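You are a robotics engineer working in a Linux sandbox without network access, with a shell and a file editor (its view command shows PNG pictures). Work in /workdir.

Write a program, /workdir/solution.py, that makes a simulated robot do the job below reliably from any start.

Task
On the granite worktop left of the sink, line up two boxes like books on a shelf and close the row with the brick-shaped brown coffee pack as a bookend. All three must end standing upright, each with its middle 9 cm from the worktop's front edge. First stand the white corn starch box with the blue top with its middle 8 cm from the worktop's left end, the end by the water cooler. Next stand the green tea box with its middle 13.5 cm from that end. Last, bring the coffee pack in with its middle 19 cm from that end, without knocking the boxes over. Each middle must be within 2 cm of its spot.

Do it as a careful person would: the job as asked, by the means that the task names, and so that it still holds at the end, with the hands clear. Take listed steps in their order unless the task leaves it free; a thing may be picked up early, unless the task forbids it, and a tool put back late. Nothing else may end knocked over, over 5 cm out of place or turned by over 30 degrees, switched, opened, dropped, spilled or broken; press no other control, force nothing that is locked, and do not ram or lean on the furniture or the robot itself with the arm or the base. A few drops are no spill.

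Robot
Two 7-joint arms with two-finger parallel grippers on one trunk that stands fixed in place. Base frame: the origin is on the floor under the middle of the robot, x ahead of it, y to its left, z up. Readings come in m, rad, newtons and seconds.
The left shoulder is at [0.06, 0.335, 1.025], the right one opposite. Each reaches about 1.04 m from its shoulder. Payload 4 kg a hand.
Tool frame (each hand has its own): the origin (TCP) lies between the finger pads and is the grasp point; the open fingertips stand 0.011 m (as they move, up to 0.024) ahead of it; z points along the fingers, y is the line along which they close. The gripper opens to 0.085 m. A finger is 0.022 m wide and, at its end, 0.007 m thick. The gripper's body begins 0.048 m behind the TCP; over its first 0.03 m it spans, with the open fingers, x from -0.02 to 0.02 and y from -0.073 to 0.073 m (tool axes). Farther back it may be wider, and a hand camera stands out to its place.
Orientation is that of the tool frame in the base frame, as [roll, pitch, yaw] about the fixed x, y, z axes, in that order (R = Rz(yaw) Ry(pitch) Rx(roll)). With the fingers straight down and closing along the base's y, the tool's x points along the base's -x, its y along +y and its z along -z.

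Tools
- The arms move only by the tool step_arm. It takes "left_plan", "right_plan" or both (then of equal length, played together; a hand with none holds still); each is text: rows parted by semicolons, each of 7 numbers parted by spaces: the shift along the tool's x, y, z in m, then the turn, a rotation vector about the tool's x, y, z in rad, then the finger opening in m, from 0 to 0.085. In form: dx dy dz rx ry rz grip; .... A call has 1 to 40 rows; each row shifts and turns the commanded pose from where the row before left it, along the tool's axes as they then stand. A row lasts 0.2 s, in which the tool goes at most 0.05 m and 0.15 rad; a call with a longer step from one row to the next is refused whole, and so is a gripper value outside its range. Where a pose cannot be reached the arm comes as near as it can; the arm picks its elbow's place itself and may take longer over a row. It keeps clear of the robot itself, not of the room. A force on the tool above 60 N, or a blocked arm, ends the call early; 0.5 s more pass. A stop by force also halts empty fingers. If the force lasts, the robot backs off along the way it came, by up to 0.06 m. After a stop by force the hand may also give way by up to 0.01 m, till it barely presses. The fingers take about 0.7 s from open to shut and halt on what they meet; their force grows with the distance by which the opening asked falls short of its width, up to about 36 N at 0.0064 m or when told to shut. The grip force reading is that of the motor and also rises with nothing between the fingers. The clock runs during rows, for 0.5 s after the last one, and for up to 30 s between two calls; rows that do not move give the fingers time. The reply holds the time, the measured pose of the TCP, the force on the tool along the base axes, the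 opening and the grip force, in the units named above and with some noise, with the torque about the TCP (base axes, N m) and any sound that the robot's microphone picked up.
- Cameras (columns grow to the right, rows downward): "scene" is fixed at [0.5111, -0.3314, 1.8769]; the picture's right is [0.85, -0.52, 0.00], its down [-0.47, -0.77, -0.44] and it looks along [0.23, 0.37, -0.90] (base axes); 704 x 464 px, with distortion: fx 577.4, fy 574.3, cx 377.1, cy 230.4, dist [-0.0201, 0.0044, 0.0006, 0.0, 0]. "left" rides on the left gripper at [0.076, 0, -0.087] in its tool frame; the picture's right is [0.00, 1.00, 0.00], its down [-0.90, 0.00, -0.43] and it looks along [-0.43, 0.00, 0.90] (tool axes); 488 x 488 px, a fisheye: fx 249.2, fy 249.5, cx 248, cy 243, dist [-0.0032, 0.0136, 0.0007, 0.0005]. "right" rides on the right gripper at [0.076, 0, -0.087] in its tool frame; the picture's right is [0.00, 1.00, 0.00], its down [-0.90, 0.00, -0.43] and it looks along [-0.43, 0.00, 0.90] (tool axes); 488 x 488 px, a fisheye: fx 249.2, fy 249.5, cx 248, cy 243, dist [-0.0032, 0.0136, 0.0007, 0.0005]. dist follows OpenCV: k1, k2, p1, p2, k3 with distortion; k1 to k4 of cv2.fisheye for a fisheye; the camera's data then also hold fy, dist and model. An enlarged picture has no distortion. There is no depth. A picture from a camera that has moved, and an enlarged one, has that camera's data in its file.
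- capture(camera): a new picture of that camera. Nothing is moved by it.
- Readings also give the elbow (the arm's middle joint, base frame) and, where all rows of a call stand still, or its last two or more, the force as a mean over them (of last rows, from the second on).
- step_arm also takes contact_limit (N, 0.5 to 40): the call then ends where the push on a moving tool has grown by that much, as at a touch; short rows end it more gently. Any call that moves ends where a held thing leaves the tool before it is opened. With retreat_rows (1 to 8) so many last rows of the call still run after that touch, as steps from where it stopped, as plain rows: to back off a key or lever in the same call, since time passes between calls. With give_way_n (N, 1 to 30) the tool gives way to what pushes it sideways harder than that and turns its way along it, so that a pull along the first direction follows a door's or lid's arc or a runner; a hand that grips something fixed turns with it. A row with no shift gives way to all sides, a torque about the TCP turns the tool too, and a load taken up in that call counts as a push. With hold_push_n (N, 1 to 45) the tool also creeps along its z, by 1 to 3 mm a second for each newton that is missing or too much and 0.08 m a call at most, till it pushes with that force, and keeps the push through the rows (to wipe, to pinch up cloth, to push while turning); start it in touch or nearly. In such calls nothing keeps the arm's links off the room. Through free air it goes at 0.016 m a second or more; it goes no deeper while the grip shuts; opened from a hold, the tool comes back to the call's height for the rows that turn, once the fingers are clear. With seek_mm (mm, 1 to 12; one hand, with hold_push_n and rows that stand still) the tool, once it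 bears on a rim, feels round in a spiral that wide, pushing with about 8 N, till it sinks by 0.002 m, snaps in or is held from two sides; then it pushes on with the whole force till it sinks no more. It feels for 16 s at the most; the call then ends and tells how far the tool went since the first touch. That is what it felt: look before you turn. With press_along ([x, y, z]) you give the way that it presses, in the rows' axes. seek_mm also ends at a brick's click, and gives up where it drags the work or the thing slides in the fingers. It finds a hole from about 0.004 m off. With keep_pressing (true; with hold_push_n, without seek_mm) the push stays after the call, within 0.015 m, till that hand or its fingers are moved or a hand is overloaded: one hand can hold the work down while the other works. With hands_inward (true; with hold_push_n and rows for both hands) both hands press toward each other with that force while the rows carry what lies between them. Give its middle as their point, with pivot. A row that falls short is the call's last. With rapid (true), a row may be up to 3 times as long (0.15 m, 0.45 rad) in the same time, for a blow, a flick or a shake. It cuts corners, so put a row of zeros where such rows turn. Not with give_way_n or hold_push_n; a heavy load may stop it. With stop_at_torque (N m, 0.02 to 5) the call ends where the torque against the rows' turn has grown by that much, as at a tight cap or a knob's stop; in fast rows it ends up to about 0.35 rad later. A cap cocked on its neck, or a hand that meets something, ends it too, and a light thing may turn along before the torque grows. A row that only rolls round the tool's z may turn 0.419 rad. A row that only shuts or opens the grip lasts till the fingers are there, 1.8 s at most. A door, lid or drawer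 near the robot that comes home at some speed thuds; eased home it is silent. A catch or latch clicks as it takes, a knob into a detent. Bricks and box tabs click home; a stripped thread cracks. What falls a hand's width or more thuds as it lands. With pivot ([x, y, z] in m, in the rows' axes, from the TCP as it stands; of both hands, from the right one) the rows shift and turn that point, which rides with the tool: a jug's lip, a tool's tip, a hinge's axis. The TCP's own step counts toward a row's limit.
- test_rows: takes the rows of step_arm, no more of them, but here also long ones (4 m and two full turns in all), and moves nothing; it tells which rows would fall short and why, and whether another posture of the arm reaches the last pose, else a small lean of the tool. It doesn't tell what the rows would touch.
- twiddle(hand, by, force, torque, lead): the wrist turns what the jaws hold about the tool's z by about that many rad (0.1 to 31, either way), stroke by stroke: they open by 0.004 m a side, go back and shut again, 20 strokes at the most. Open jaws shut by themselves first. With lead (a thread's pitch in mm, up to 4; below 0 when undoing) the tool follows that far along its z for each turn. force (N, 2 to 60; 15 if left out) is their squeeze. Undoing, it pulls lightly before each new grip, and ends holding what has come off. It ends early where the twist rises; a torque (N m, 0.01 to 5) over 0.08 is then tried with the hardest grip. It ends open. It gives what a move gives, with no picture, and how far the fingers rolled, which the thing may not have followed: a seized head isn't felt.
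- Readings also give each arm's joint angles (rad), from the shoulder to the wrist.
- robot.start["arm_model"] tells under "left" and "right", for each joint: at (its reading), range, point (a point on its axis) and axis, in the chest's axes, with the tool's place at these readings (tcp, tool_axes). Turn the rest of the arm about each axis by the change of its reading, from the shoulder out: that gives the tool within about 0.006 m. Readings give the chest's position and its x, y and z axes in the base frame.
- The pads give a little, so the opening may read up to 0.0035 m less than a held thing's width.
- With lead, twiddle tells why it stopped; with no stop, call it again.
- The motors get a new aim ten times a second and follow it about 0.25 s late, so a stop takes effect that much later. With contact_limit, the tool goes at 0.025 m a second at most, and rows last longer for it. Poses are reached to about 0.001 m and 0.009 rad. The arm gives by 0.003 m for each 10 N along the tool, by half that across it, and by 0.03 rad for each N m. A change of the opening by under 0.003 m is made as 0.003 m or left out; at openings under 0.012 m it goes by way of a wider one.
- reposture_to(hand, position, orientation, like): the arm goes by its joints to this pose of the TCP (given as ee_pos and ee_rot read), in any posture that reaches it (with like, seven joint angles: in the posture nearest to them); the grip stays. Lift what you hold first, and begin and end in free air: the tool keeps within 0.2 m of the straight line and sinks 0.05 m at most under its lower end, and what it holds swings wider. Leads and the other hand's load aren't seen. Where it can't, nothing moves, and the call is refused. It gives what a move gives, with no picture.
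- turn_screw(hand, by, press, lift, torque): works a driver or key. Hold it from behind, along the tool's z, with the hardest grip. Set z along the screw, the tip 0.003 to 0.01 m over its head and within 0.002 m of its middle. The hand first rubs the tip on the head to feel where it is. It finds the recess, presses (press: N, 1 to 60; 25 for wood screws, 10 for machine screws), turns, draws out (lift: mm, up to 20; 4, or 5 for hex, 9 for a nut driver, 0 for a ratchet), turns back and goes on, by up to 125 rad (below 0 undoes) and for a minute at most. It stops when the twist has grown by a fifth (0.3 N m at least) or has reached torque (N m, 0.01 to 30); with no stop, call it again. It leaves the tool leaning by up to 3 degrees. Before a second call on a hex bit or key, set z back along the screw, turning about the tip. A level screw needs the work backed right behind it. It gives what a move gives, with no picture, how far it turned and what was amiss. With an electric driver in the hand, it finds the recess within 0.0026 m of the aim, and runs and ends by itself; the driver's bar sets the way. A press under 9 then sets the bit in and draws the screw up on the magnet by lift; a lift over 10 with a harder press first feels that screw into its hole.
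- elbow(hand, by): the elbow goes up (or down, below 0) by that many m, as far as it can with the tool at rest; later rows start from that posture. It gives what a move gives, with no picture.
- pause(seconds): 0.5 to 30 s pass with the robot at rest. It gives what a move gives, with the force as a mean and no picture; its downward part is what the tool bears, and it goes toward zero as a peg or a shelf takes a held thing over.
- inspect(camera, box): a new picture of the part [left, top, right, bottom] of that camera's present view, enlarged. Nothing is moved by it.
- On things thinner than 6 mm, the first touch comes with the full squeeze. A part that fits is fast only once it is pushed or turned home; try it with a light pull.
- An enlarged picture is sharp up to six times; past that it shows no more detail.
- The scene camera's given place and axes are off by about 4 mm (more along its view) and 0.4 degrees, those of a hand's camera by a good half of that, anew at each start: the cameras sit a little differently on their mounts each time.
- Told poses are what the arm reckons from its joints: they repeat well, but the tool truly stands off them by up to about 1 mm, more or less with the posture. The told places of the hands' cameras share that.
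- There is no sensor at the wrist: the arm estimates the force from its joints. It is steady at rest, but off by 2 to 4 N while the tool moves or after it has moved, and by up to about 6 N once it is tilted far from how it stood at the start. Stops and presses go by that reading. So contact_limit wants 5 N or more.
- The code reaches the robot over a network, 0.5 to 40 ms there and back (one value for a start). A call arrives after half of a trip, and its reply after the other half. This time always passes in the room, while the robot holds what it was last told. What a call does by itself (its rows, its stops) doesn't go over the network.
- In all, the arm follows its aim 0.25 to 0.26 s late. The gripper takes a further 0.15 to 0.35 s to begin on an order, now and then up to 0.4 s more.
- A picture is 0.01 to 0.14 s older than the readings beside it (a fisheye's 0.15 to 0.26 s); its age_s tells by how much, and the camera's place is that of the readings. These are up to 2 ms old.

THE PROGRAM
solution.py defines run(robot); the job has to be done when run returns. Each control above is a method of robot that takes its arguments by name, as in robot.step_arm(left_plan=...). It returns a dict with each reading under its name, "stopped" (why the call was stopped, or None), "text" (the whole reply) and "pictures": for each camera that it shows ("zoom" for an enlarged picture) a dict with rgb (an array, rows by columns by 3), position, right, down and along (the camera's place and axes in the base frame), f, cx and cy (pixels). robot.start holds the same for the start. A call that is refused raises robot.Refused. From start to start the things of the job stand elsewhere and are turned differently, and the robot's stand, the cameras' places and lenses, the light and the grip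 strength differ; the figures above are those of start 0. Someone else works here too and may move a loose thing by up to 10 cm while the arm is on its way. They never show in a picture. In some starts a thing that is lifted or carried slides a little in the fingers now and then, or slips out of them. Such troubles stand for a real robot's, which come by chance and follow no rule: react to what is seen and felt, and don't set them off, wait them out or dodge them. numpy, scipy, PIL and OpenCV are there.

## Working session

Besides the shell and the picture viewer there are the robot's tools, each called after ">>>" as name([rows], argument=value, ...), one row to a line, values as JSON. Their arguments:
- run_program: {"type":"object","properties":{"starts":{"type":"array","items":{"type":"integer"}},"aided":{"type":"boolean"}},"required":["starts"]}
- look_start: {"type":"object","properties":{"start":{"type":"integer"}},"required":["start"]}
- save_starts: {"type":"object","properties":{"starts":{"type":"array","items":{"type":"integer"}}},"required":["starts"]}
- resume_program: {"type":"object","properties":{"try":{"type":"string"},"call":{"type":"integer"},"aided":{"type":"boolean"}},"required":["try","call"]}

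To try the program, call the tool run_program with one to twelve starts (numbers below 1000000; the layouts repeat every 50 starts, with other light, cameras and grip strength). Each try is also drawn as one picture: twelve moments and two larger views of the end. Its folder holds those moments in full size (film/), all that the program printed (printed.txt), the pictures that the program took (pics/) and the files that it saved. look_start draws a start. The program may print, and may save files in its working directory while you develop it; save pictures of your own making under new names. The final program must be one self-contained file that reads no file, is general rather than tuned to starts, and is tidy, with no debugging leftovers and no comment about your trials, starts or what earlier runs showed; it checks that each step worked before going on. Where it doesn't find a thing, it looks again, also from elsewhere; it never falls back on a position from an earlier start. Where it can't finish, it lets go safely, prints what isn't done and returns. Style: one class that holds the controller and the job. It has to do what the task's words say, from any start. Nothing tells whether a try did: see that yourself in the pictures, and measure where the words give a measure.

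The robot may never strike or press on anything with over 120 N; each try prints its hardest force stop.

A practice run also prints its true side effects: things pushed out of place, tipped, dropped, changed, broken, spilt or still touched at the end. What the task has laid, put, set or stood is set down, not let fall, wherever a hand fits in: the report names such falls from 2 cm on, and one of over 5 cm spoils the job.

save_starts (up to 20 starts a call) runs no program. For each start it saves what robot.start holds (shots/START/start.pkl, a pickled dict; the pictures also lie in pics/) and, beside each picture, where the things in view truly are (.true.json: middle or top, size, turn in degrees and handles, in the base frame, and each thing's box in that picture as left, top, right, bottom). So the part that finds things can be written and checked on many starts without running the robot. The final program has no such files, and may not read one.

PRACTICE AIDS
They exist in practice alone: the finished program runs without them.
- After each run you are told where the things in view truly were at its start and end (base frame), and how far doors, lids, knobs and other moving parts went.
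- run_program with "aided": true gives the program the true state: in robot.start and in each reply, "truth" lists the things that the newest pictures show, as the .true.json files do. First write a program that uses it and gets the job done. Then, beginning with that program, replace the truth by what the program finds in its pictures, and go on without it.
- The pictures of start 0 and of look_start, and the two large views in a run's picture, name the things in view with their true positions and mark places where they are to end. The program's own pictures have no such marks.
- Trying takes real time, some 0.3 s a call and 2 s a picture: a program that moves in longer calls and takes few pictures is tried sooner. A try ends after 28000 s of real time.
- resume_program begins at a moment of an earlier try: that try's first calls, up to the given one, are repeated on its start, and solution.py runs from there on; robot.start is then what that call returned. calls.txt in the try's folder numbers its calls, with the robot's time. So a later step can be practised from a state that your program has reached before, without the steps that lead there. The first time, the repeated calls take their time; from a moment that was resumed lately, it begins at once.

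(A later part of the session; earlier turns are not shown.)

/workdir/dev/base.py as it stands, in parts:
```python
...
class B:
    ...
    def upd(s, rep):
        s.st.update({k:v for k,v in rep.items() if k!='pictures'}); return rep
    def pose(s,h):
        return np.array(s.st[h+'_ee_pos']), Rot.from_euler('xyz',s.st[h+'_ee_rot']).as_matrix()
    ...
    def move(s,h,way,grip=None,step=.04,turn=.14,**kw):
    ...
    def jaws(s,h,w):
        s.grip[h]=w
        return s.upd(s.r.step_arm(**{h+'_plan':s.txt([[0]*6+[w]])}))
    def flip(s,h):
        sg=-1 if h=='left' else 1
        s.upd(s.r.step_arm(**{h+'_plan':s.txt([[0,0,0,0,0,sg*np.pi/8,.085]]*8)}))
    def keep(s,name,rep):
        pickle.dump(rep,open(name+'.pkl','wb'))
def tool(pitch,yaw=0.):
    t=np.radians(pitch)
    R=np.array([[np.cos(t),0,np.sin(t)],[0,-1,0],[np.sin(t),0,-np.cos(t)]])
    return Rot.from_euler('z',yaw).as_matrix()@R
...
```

```bash
cd /workdir; ls -R runs/003_start17 | head -60; head -c 1500 runs/003_start17/printed.txt; cat runs/003_start17/calls.txt | cut -c1-200; python3 -c "
import pickle,glob,cv2,numpy as np
d=glob.glob('runs/003_start17/**/top85.pkl',recursive=True)[0][:-9]
for n in ['top85','l1','l1z','s1']:
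    r=pickle.load(open(d+n+'.pkl','rb')); print(r.keys())
    for c,p in r['pictures'].items(): print(c,{a:(b if a!='rgb' else b.shape) for a,b in p.items()})
    print(r.get('truth'))
"
```

```text
runs/003_start17:
calls.txt
film
film.png
l1.pkl
l1z.pkl
pics
printed.txt
r1.pkl
s1.pkl
side50.pkl
solution.py
top40.pkl
top50.pkl
top85.pkl

runs/003_start17/film:
00_0s.png
01_6s.png
02_6s.png
03_12s.png
04_12s.png
05_18s.png
06_18s.png
07_23s.png
08_23s.png
09_23s.png
10_23s.png
11_23s.png

runs/003_start17/pics:
000_left.json
000_left.png
000_right.json
000_right.png
000_scene.json
000_scene.png
006_zoom.json
006_zoom.png
008_zoom.json
008_zoom.png
010_zoom.json
010_zoom.png
013_zoom.json
013_zoom.png
017_right.json
017_right.png
021_left.json
021_left.png
022_zoom.json
022_zoom.png
023_scene.json
023_scene.png
time: 3.3
left_ee_pos: [0.4248, 0.1762, 1.1009]
left_ee_rot: [-3.141, 0.0, 3.141]
left_force: [0.4, -0.5, -0.2]
left_torque: [0.17, 0.08, -0.02]
left_grip_width: 0.0851
left_grasp_force: 0.0
left_joint angles: [-0.281, 0.319, -0.949, 1.436, 0.258, 1.517, 2.485]
left_elbow: [0.1799, 0.3729, 1.4262]
right_ee_pos: [0.4107, -0.2054, 1.1015]
right_ee_rot: [-3.139, -0.002, -0.004]
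right_force: [1.6, -2.4, 0.8]
right_torque: [0.31, 0.17, -0.08]
right_grip_width: 0.0851
right_grasp_force: 0.0
right_joint angles: [1.176, 0.19, 1.037, 1.553, -0.168, 1.489, -0.138]
right_elbow: [0.1, -0.2549, 1.4368]
right joints allow a turn about the tool's z of: [3.665, -3.316]
chest position: [-0.0001, -0.0001, 1.0249]
chest axes: [[1.0, 0.0, 0.0], [0.0, 1.0, 0.0], [0.0, 0.0, 1.0]]
{'stopped': None, 'text': 'right hand would fall short: row 9, 10, 11, 12, 13, 14, 15, 16, 17 (row 9: joint 4 at its end (1 is at the shoulder); short by 0.017 m and 0.017 rad; no clear posture reaches the last pose from here)', 'right hand would fall short': 'row 9, 10, 11, 12, 13, 14, 15, 16, 17 (row 9: joint 4 at its end (1 is at the shoulder); short by 0.017 m and 0.017 rad; no clear posture reaches the last pose from here)', 'truth': [{'name': 'corn starch box', 'centre': [0.84, -0.045, 0.97], 'size': [0.09, 0.04, 0.14], 'yaw': 0.0, 'tilt': 0, 'foot_top_z': [0.9, 1.04]}, {'name': 'granite worktop left end', 'top': [0.83, -0.07, 0.9], 'size': [0.52, 0.24], 'yaw': -90.0}, {'name': 'mate tea box', 'centre': [0.877, -0.11 3.3 s step_arm
2 3.3 s test_rows
3 3.3 s test_rows
4 6.4 s step_arm
5 6.5 s inspect
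6 7.8 s step_arm
7 7.8 s inspect
8 9.0 s step_arm
9 9.0 s inspect
10 11.9 s step_arm
11 12.0 s inspect
12 14.9 s step_arm
13 17.6 s step_arm
14 17.6 s capture
15 20.8 s step_arm
16 22.9 s step_arm
17 22.9 s capture
18 23.0 s inspect
19 23.0 s capture
dict_keys(['stopped', 'text', '1.61 times; it has an f, cx and cy of its own', 'truth', 'pictures', 'pose'])
zoom {'position': array([ 0.734 , -0.04  ,  1.9289]), 'right': array([-0.0831,  0.9965,  0.    ]), 'down': array([ 0.9924,  0.0827, -0.0908]), 'along': array([-0.0905, -0.0075, -0.9959]), 'f': 992.0, 'cx': 363.4, 'cy': 374.0, 'age_s': 0.102, 'rgb': (461, 704, 3)}
[{'name': 'corn starch box', 'centre': [0.84, -0.045, 0.97], 'size': [0.09, 0.04, 0.14], 'yaw': 0.0, 'tilt': 0, 'foot_top_z': [0.9, 1.04]}, {'name': 'granite worktop left end', 'top': [0.83, -0.07, 0.9], 'size': [0.52, 0.24], 'yaw': -90.0}, {'name': 'mate tea box', 'centre': [0.877, -0.199, 0.96], 'size': [0.075, 0.05, 0.12], 'yaw': 0.0, 'tilt': 0, 'foot_top_z': [0.9, 1.02]}, {'name': 'coffee pack', 'centre': [0.712, -0.32, 0.967], 'size': [0.085, 0.048, 0.135], 'yaw': 0.0, 'tilt': 0, 'foot_top_z': [0.9, 1.035]}, {'name': 'steel flask lid', 'centre': [0.965, -0.06, 1.065], 'size': [0.07, 0.07, 0.012], 'yaw': -90.0, 'tilt': 0, 'foot_top_z': [1.059, 1.071]}]
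dict_keys(['stopped', 'text', 'taken', 'truth', 'pictures'])
left {'position': array([0.6613, 0.1506, 1.2686]), 'right': array([-2.0e-04, -1.0e+00, -1.3e-03]), 'down': array([-0.8237,  0.0009, -0.5669]), 'along': array([ 0.5669,  0.0009, -0.8237]), 'f': 249.2, 'cx': 248.0, 'cy': 243.0, 'fy': 249.5, 'dist': array([-0.0032,  0.0136,  0.0007,  0.0005]), 'model': 'fisheye', 'age_s': 0.206, 'rgb': (488, 488, 3)}
[{'name': 'corn starch box', 'centre': [0.84, -0.045, 0.97], 'size': [0.09, 0.04, 0.14], 'yaw': 0.0, 'tilt': 0, 'foot_top_z': [0.9, 1.04]}, {'name': 'granite worktop left end', 'top': [0.83, -0.07, 0.9], 'size': [0.52, 0.24], 'yaw': -90.0}, {'name': 'mate tea box', 'centre': [0.877, -0.199, 0.96], 'size': [0.075, 0.05, 0.12], 'yaw': 0.0, 'tilt': 0, 'foot_top_z': [0.9, 1.02]}, {'name': 'coffee pack', 'centre': [0.712, -0.32, 0.967], 'size': [0.085, 0.048, 0.135], 'yaw': 0.0, 'tilt': 0, 'foot_top_z': [0.9, 1.035]}, {'name': 'steel flask lid', 'centre': [0.965, -0.06, 1.065], 'size': [0.07, 0.07, 0.012], 'yaw': -90.0, 'tilt': 0, 'foot_top_z': [1.059, 1.071]}, {'name': 'steel flask', 'centre': [0.965, -0.06, 0.984], 'size': [0.076, 0.076, 0.168], 'yaw': -90.0, 'tilt': 0, 'foot_top_z': [0.9, 1.068]}, {'name': 'white saucer', 'centre': [0.93, 0.15, 0.91], 'size': [0.17, 0.17, 0.02], 'yaw': -90.0, 'tilt': 0, 'foot_top_z': [0.9, 0.92]}, {'name': 'sandwich toaster switch', 'centre': [1.023, -0.223, 0.922], 'handles': [[1.02, -0.223, 0.923]], 'moves': 'turns', 'axis': [0.0, -1.0, 0.0], 'pivot': [1.025, -0.223, 0.922], 'now': -10.0, 'shut_open': [-10.0, 10.0]}, {'name': 'coffee pot', 'centre': [1.061, 0.115, 0.979], 'size': [0.161, 0.094, 0.158], 'yaw': -65.0, 'tilt': 0, 'foot_top_z': [0.9, 1.058]}, {'name': 'sandwich toaster lid', 'centre': [1.113, -0.155, 0.986], 'handles': [[1.005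, -0.155, 0.986]], 'moves': 'turns', 'axis': [0.0, 1.0, 0.0], 'pivot': [1.2, -0.155, 0.978], 'now': -0.0, 'shut_open': [0.0, 96.0]}]
dict_keys(['stopped', 'text', '1.09 times; it has an f, cx and cy of its own', 'truth', 'pictures'])
zoom {'position': array([0.6612, 0.1507, 1.2685]), 'right': array([-6.e-04, -1.e+00, -1.e-03]), 'down': array([-0.8236,  0.0011, -0.5672]), 'along': array([ 5.672e-01,  4.000e-04, -8.236e-01]), 'f': 272.0, 'cx': 239.3, 'cy': 329.4, 'age_s': 0.213, 'rgb': (488, 488, 3)}
[{'name': 'corn starch box', 'centre': [0.84, -0.045, 0.97], 'size': [0.09, 0.04, 0.14], 'yaw': 0.0, 'tilt': 0, 'foot_top_z': [0.9, 1.04]}, {'name': 'granite worktop left end', 'top': [0.83, -0.07, 0.9], 'size': [0.52, 0.24], 'yaw': -90.0}, {'name': 'mate tea box', 'centre': [0.877, -0.199, 0.96], 'size': [0.075, 0.05, 0.12], 'yaw': 0.0, 'tilt': 0, 'foot_top_z': [0.9, 1.02]}, {'name': 'coffee pack', 'centre': [0.712, -0.32, 0.967], 'size': [0.085, 0.048, 0.135], 'yaw': 0.0, 'tilt': 0, 'foot_top_z': [0.9, 1.035]}, {'name': 'steel flask lid', 'centre': [0.965, -0.06, 1.065], 'size': [0.07, 0.07, 0.012], 'yaw': -90.0, 'tilt': 0, 'foot_top_z': [1.059, 1.071]}, {'name': 'steel flask', 'centre': [0.965, -0.06, 0.984], 'size': [0.076, 0.076, 0.168], 'yaw': -90.0, 'tilt': 0, 'foot_top_z': [0.9, 1.068]}, {'name': 'white saucer', 'centre': [0.93, 0.15, 0.91], 'size': [0.17, 0.17, 0.02], 'yaw': -90.0, 'tilt': 0, 'foot_top_z': [0.9, 0.92]}, {'name': 'sandwich toaster switch', 'centre': [1.023, -0.223, 0.922], 'handles': [[1.02, -0.223, 0.923]], 'moves': 'turns', 'axis': [0.0, -1.0, 0.0], 'pivot': [1.025, -0.223, 0.922], 'now': -10.0, 'shut_open': [-10.0, 10.0]}, {'name': 'coffee pot', 'centre': [1.061, 0.115, 0.979], 'size': [0.161, 0.094, 0.158], 'yaw': -65.0, 'tilt': 0, 'foot_top_z': [0.9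, 1.058]}, {'name': 'sandwich toaster lid', 'centre': [1.113, -0.155, 0.986], 'handles': [[1.005, -0.155, 0.986]], 'moves': 'turns', 'axis': [0.0, 1.0, 0.0], 'pivot': [1.2, -0.155, 0.978], 'now': -0.0, 'shut_open': [0.0, 96.0]}]
dict_keys(['stopped', 'text', 'taken', 'truth', 'pictures'])
scene {'position': array([ 0.734 , -0.04  ,  1.9289]), 'right': array([-0.0831,  0.9965,  0.    ]), 'down': array([ 0.9924,  0.0827, -0.0908]), 'along': array([-0.0905, -0.0075, -0.9959]), 'f': 617.5, 'cx': 377.1, 'cy': 230.4, 'fy': 614.1, 'dist': array([-0.0201,  0.0044,  0.0006,  0.    ,  0.    ]), 'model': 'radial', 'age_s': 0.098, 'rgb': (464, 704, 3)}
[{'name': 'corn starch box', 'centre': [0.84, -0.045, 0.97], 'size': [0.09, 0.04, 0.14], 'yaw': 0.0, 'tilt': 0, 'foot_top_z': [0.9, 1.04]}, {'name': 'granite worktop left end', 'top': [0.83, -0.07, 0.9], 'size': [0.52, 0.24], 'yaw': -90.0}, {'name': 'mate tea box', 'centre': [0.877, -0.199, 0.96], 'size': [0.075, 0.05, 0.12], 'yaw': 0.0, 'tilt': 0, 'foot_top_z': [0.9, 1.02]}, {'name': 'coffee pack', 'centre': [0.712, -0.32, 0.967], 'size': [0.085, 0.048, 0.135], 'yaw': 0.0, 'tilt': 0, 'foot_top_z': [0.9, 1.035]}, {'name': 'steel flask lid', 'centre': [0.965, -0.06, 1.065], 'size': [0.07, 0.07, 0.012], 'yaw': -90.0, 'tilt': 0, 'foot_top_z': [1.059, 1.071]}, {'name': 'steel flask', 'centre': [0.965, -0.06, 0.984], 'size': [0.076, 0.076, 0.168], 'yaw': -90.0, 'tilt': 0, 'foot_top_z': [0.9, 1.068]}, {'name': 'white saucer', 'centre': [0.93, 0.15, 0.91], 'size': [0.17, 0.17, 0.02], 'yaw': -90.0, 'tilt': 0, 'foot_top_z': [0.9, 0.92]}, {'name': 'sandwich toaster switch', 'centre': [1.023, -0.223, 0.922], 'handles': [[1.02, -0.223, 0.923]], 'moves': 'turns', 'axis': [0.0, -1.0, 0.0], 'pivot': [1.025, -0.223, 0.922], 'now': -10.0, 'shut_open':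 [-10.0, 10.0]}, {'name': 'coffee pot', 'centre': [1.061, 0.115, 0.979], 'size': [0.161, 0.094, 0.158], 'yaw': -65.0, 'tilt': 0, 'foot_top_z': [0.9, 1.058]}, {'name': 'sandwich toaster lid', 'centre': [1.113, -0.155, 0.986], 'handles': [[1.005, -0.155, 0.986]], 'moves': 'turns', 'axis': [0.0, 1.0, 0.0], 'pivot': [1.2, -0.155, 0.978], 'now': -0.0, 'shut_open': [0.0, 96.0]}]
```

View /workdir/runs/003_start17/film.png

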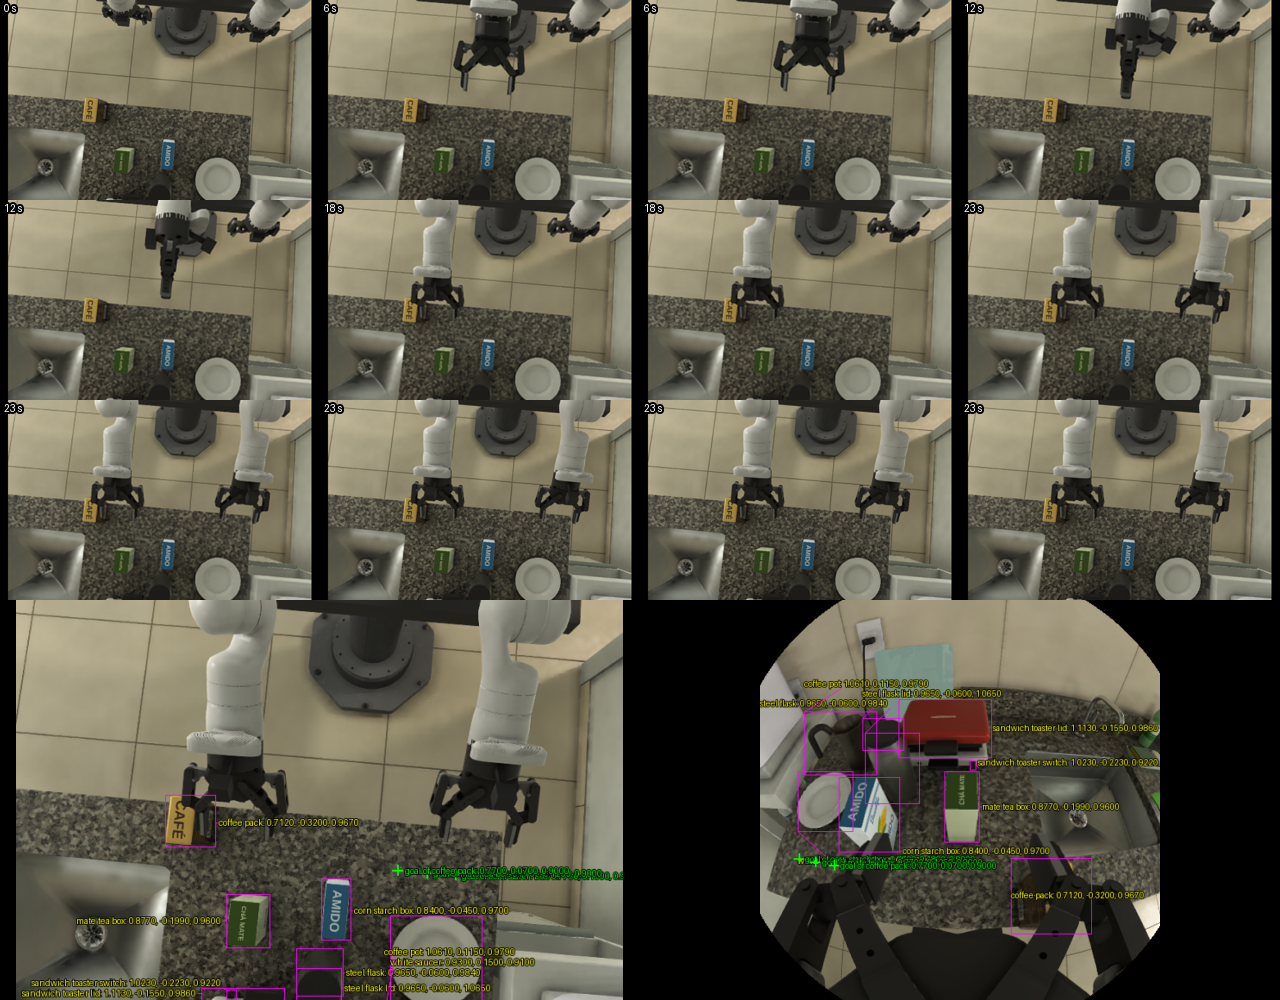

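```bash
cd /workdir; cat > dev/geo.py <<'EOF'
import pickle,cv2,numpy as np
d='runs/003_start17/'
outs=[]
for n,ax in [('top85',1),('top50',1),('side50',0)]:
    r=pickle.load(open(d+n+'.pkl','rb')); pic=r['pictures']['zoom']; p,R,w=r['pose']
    s=4000
    a,z=np.meshgrid(np.arange(-.09,.09,1/s),np.arange(-.19,.04,1/s))
    P=p+a[...,None]*R[:,ax]+z[...,None]*R[:,2]
    D=P-pic['position']; u=pic['cx']+pic['f']*(D@pic['right'])/(D@pic['along']); v=pic['cy']+pic['f']*(D@pic['down'])/(D@pic['along'])
    im=cv2.remap(pic['rgb'][...,::-1].copy(),u.astype('f4'),v.astype('f4'),cv2.INTER_CUBIC)
    im=(255*(im/255.)**.55).astype('u1')
    for k in range(-9,10): 
        x=int((k*.01+.09)*s); ov=im.copy(); cv2.line(ov,(x,0),(x,2000),(0,0,255) if k%5==0 else (255,255,0),1); im=cv2.addWeighted(im,.7,ov,.3,0)
    for k in range(-19,5):
        y=int((k*.01+.19)*s); ov=im.copy(); cv2.line(ov,(0,y),(2000,y),(0,0,255) if k%5==0 else (255,255,0),1); im=cv2.addWeighted(im,.7,ov,.3,0); cv2.putText(im,str(k),(0,y),0,.5,(0,0,255))
    outs.append(im)
cv2.imwrite('/tmp/a.png',np.hstack(outs))
EOF
python3 dev/geo.py; python3 -c "
import cv2,numpy as np
d='/workdir/runs/003_start17/pics/'
cv2.imwrite('/tmp/b.png',np.hstack([cv2.imread(d+n) for n in ('017_right.png','021_left.png','022_zoom.png')]))"
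```

```text
(no output)
```

View /tmp/a.png

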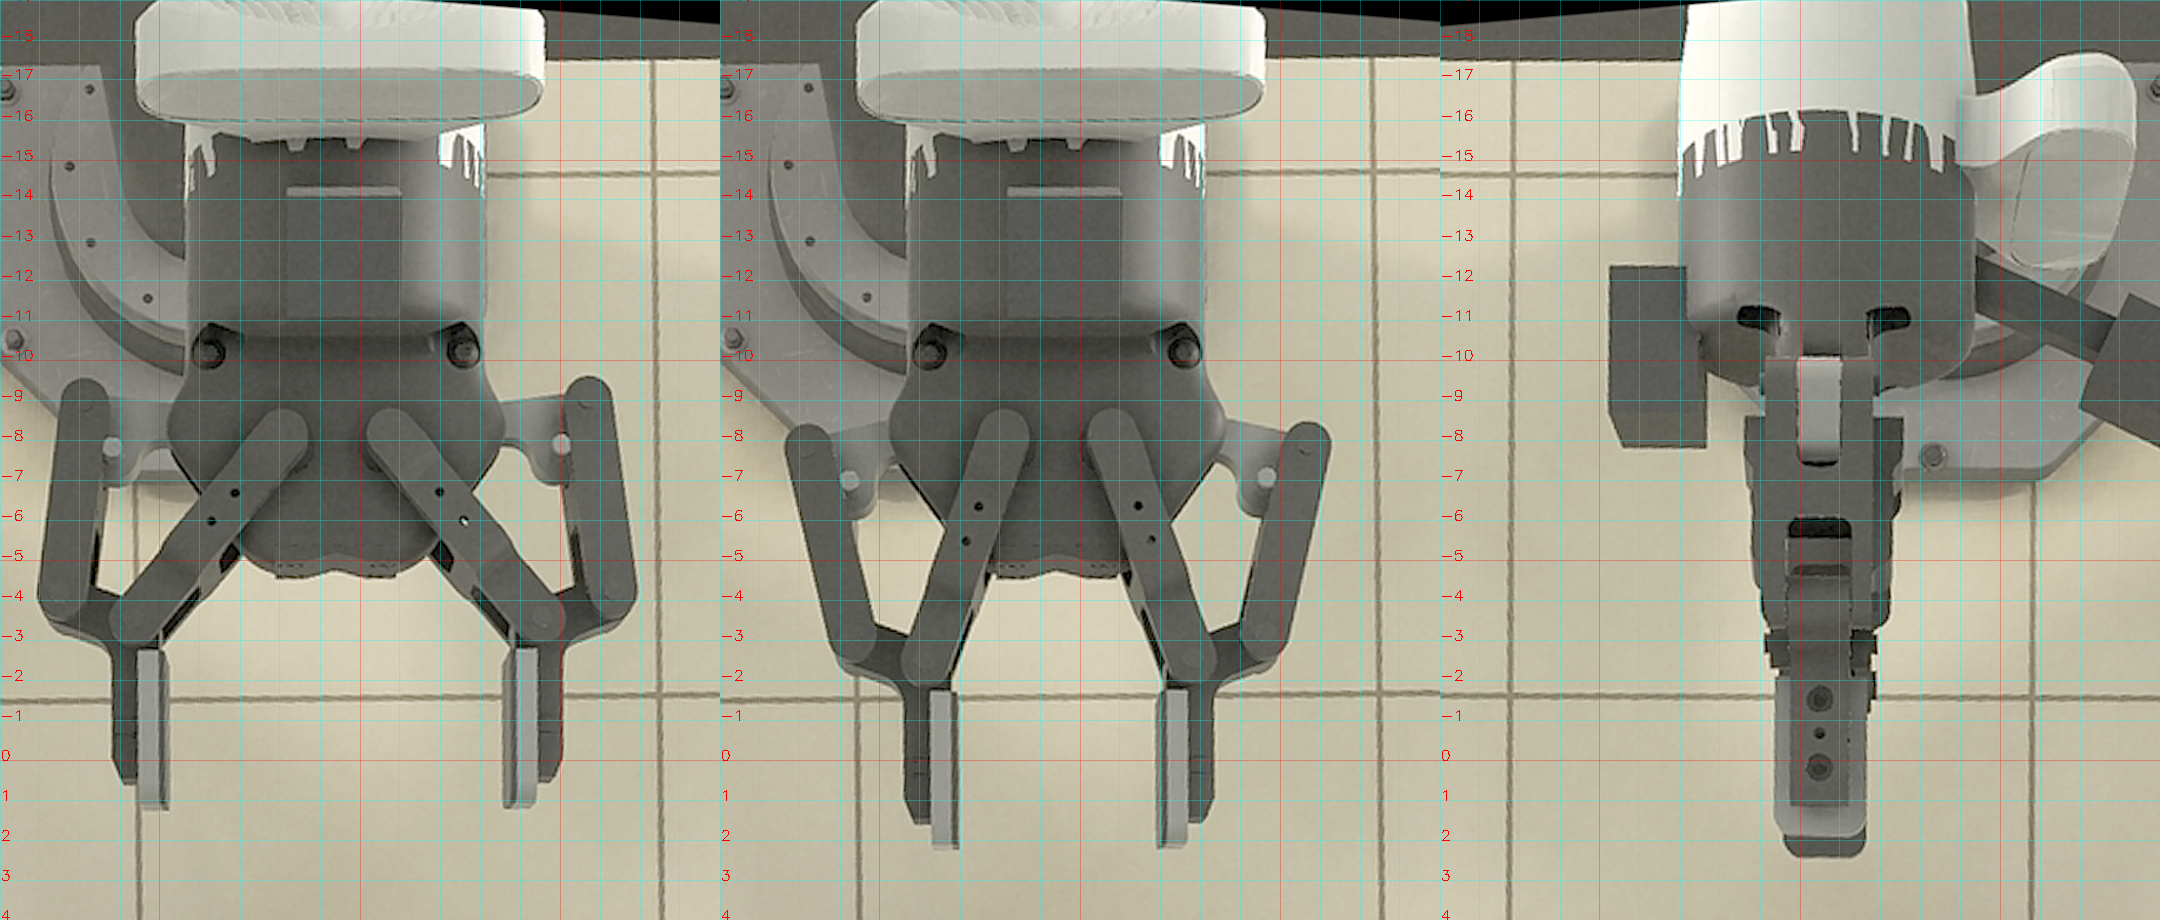

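View /tmp/b.png

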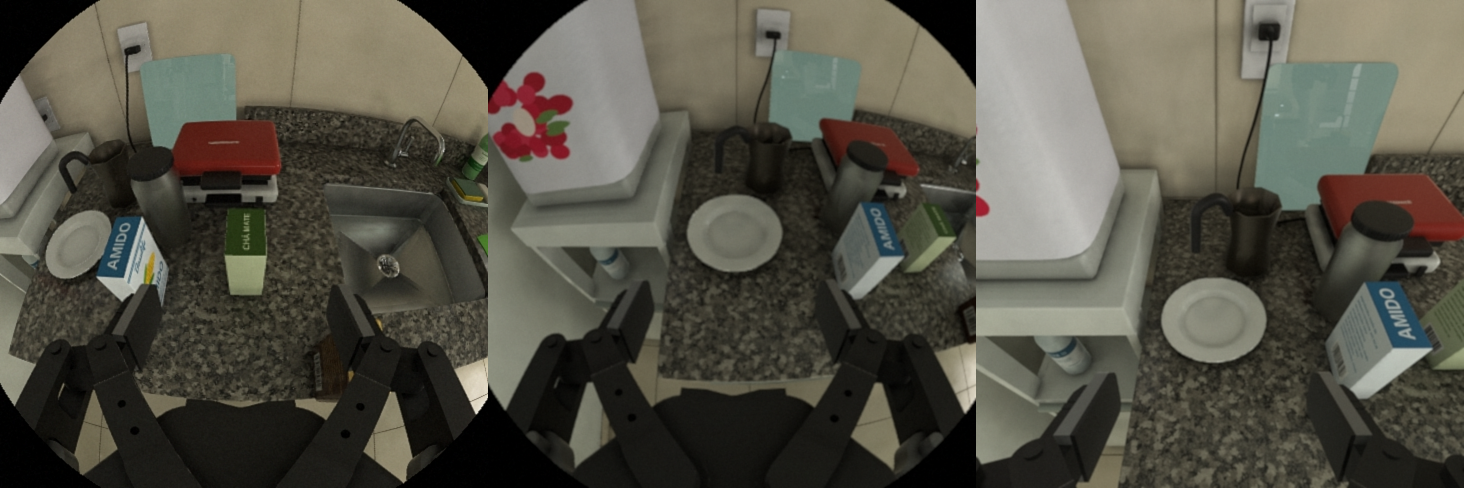

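```bash
cd /workdir; python3 -c "
import cv2,numpy as np
rows=[]
for i in range(8):
    rows.append(np.hstack([cv2.resize(cv2.imread(f'shots/{i}/pics/000_{c}.png')[265:365,90:410],None,fx=2.5,fy=2.5,interpolation=cv2.INTER_CUBIC) for c in ('left','right')]))
im=np.vstack(rows[:5]); im=(255*(im/255.)**.6).astype('u1')
cv2.imwrite('/tmp/a.png',im)
import pickle
for i in range(6):
    s=pickle.load(open(f'shots/{i}/start.pkl','rb'))
    print([(s['pictures'][c]['f'],s['pictures'][c]['cx'],s['pictures'][c]['cy'],s['pictures'][c]['dist'].tolist()) for c in ('left','right','scene')])
"
```

```text
[(249.2, 248.0, 243.0, [-0.0032, 0.0136, 0.0007, 0.0005]), (249.2, 248.0, 243.0, [-0.0032, 0.0136, 0.0007, 0.0005]), (577.4, 377.1, 230.4, [-0.0201, 0.0044, 0.0006, 0.0, 0.0])]
[(249.2, 248.0, 243.0, [-0.0032, 0.0136, 0.0007, 0.0005]), (249.2, 248.0, 243.0, [-0.0032, 0.0136, 0.0007, 0.0005]), (641.6, 377.1, 230.4, [-0.0201, 0.0044, 0.0006, 0.0, 0.0])]
[(249.2, 248.0, 243.0, [-0.0032, 0.0136, 0.0007, 0.0005]), (249.2, 248.0, 243.0, [-0.0032, 0.0136, 0.0007, 0.0005]), (528.9, 377.1, 230.4, [-0.0201, 0.0044, 0.0006, 0.0, 0.0])]
[(249.2, 248.0, 243.0, [-0.0032, 0.0136, 0.0007, 0.0005]), (249.2, 248.0, 243.0, [-0.0032, 0.0136, 0.0007, 0.0005]), (641.6, 377.1, 230.4, [-0.0201, 0.0044, 0.0006, 0.0, 0.0])]
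[(249.2, 248.0, 243.0, [-0.0032, 0.0136, 0.0007, 0.0005]), (249.2, 248.0, 243.0, [-0.0032, 0.0136, 0.0007, 0.0005]), (471.5, 377.1, 230.4, [-0.0201, 0.0044, 0.0006, 0.0, 0.0])]
[(249.2, 248.0, 243.0, [-0.0032, 0.0136, 0.0007, 0.0005]), (249.2, 248.0, 243.0, [-0.0032, 0.0136, 0.0007, 0.0005]), (578.6, 377.1, 230.4, [-0.0201, 0.0044, 0.0006, 0.0, 0.0])]
```

View /tmp/a.png

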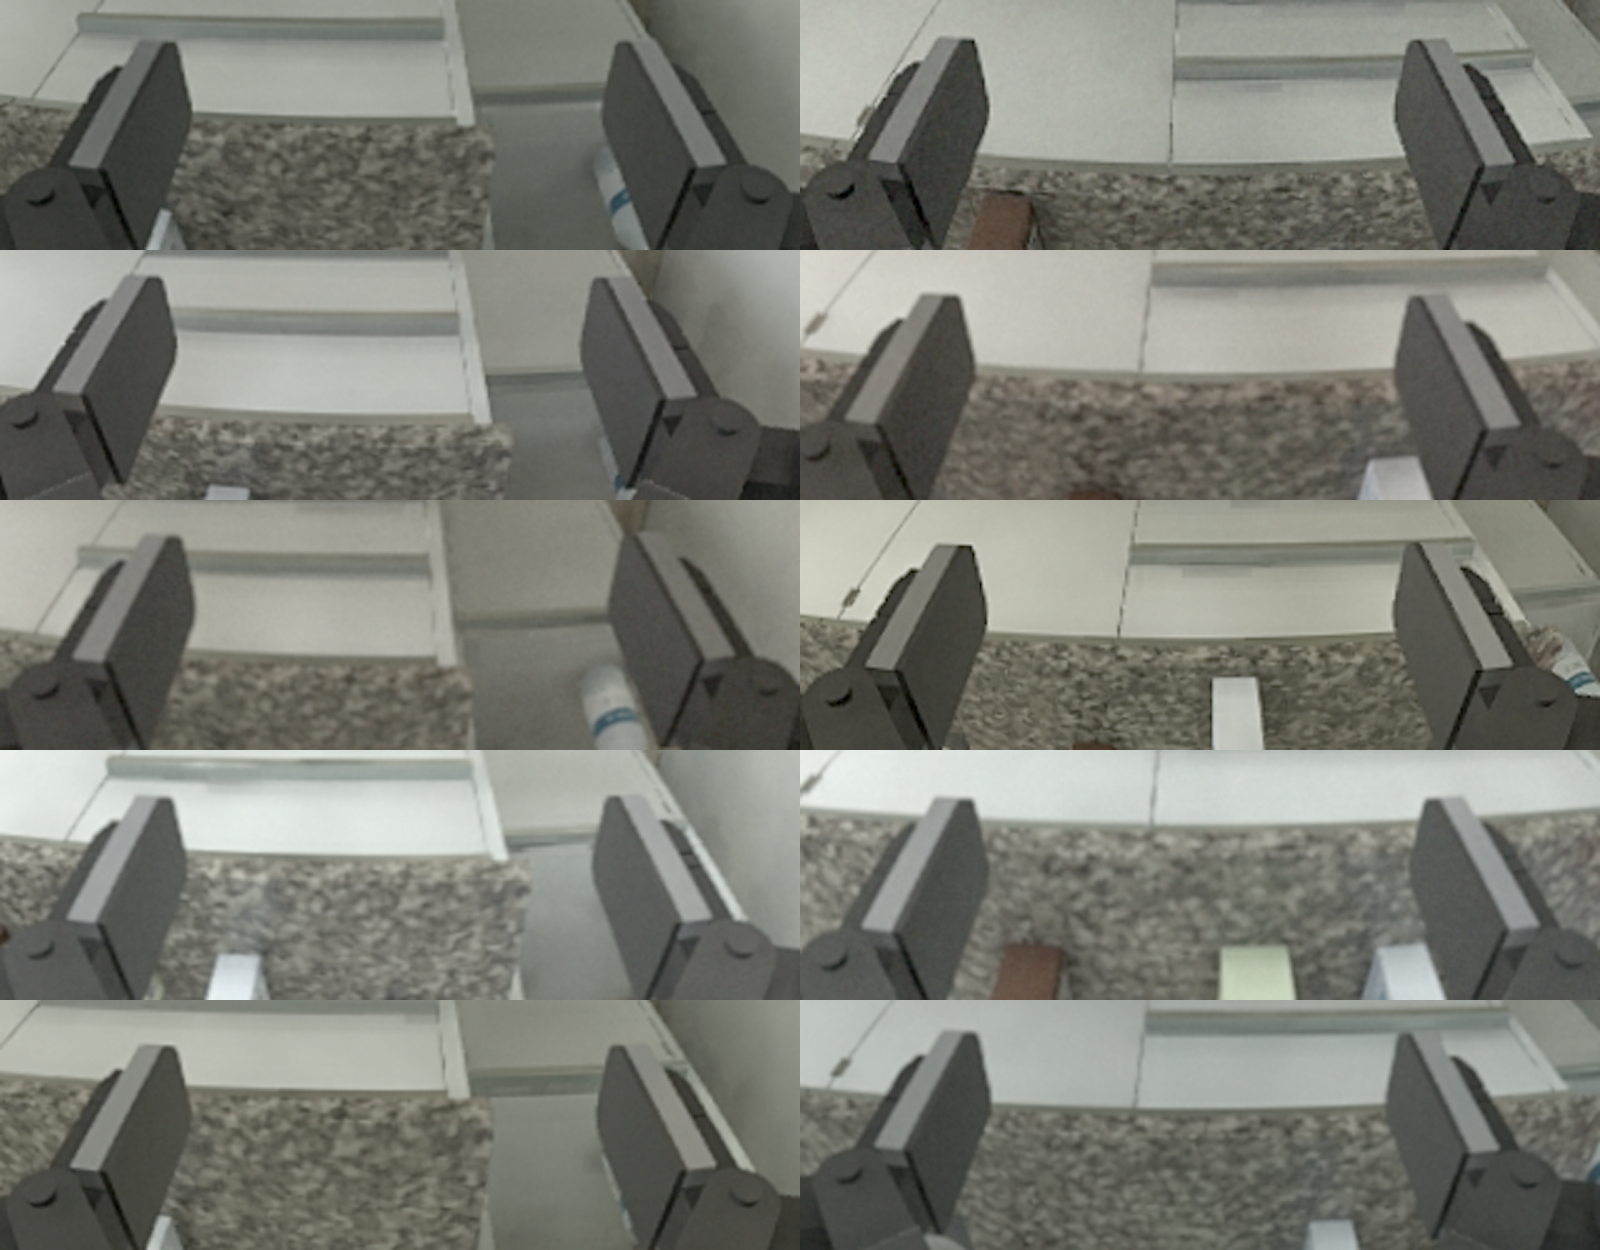

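```bash
cd /workdir; cat dev/base.py > solution.py; cat >> solution.py <<'EOF'
N=['corn starch box','mate tea box','coffee pack']
def run(robot):
    b=B(robot); T={}; log=[]
    def note(rep):
        for t in rep.get('truth',[]): T[t['name']]=t
    def look(h,tag):
        rep=robot.capture(camera=h); note(rep); rep['tag']=tag; log.append(rep)
        print('   look',tag,[(t['name'][:6],t['centre'],t['yaw'],t['tilt']) for t in rep['truth'] if t['name'] in N or 'saucer' in t['name'] or t['name']=='steel flask'])
    note(robot.start)
    w=T['granite worktop left end']['top']; F,L=w[0]-.15,w[1]+.33
    home={'left':np.array([.5,.33,1.2]),'right':np.array([.5,-.33,1.2])}
    for h in home:
        b.flip(h); b.move(h,[(home[h],tool(45))])
    b.move('left',[(np.array([F-.01,L-.06,1.12]),tool(25))]); look('left','corner')
    for n,h,pitch,v,dz,dx in ((N[0],'left',60,.08,-.018,.012),(N[1],'right',70,.152,-.022,.004),(N[2],'right',90,.184,-.001,.018)):
        R=tool(pitch); sz=T[n]['size']; top=.9+sz[2]
        def G():
            c=T[n]['centre']; return np.array([c[0]-sz[0]/2+dx,c[1],top+dz])
        b.move(h,[(np.r_[G()[:2]-[.03,0],1.17],tool(50))],grip=.085); look(h,'far '+n)
        b.move(h,[(np.r_[G()[:2],1.09],R)],grip=sz[1]+.02); look(h,'near '+n)
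        g=G()
        b.move(h,[(np.r_[g[:2],1.07],R),(g,R)],step=.005,contact_limit=6); look(h,'open '+n)
        rep=b.jaws(h,sz[1]-.002); print('grip',rep[h+'_grip_width'],rep[h+'_grasp_force'],rep[h+'_force'])
        up=np.array([0,0,.012])
        b.move(h,[(g+up,R)],step=.004); look(h,'lifted '+n)
        print(b.upd(robot.pause(seconds=.5))[h+'_force'])
        x=F+.09-sz[0]/2+dx
        q=np.array([x,L-v,g[2]])
        b.move(h,[(np.array([x,g[1],g[2]])+up,R),(q+up-[0,.03,0],R)],step=.015); look(h,'carried '+n)
        if n==N[2]:
            up=np.array([0,0,.004])
            b.move(h,[(q+up-[0,.03,0],R),(q+up,R)],step=.003); look(h,'pushed')
            q[1]=L-.19
        b.move(h,[(q+up,R)],step=.004)
        b.move(h,[(q-[0,0,.002],R)],step=.001,contact_limit=6); look(h,'down '+n)
        rep=b.jaws(h,sz[1]+.005); print('open',rep[h+'_grip_width'],rep[h+'_grasp_force'],rep[h+'_force'])
        p=b.pose(h)[0]
        b.move(h,[(np.r_[p[:2],1.08],R)],step=.008); 
        b.move(h,[(np.r_[p[:2]-[.03,0],1.17],tool(50))],grip=.085); look(h,'after '+n)
        if n!=N[1]: b.move(h,[(home[h],tool(45))])
    look('scene','end')
    b.keep('log',log)
EOF
```

```text
(no output)
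```

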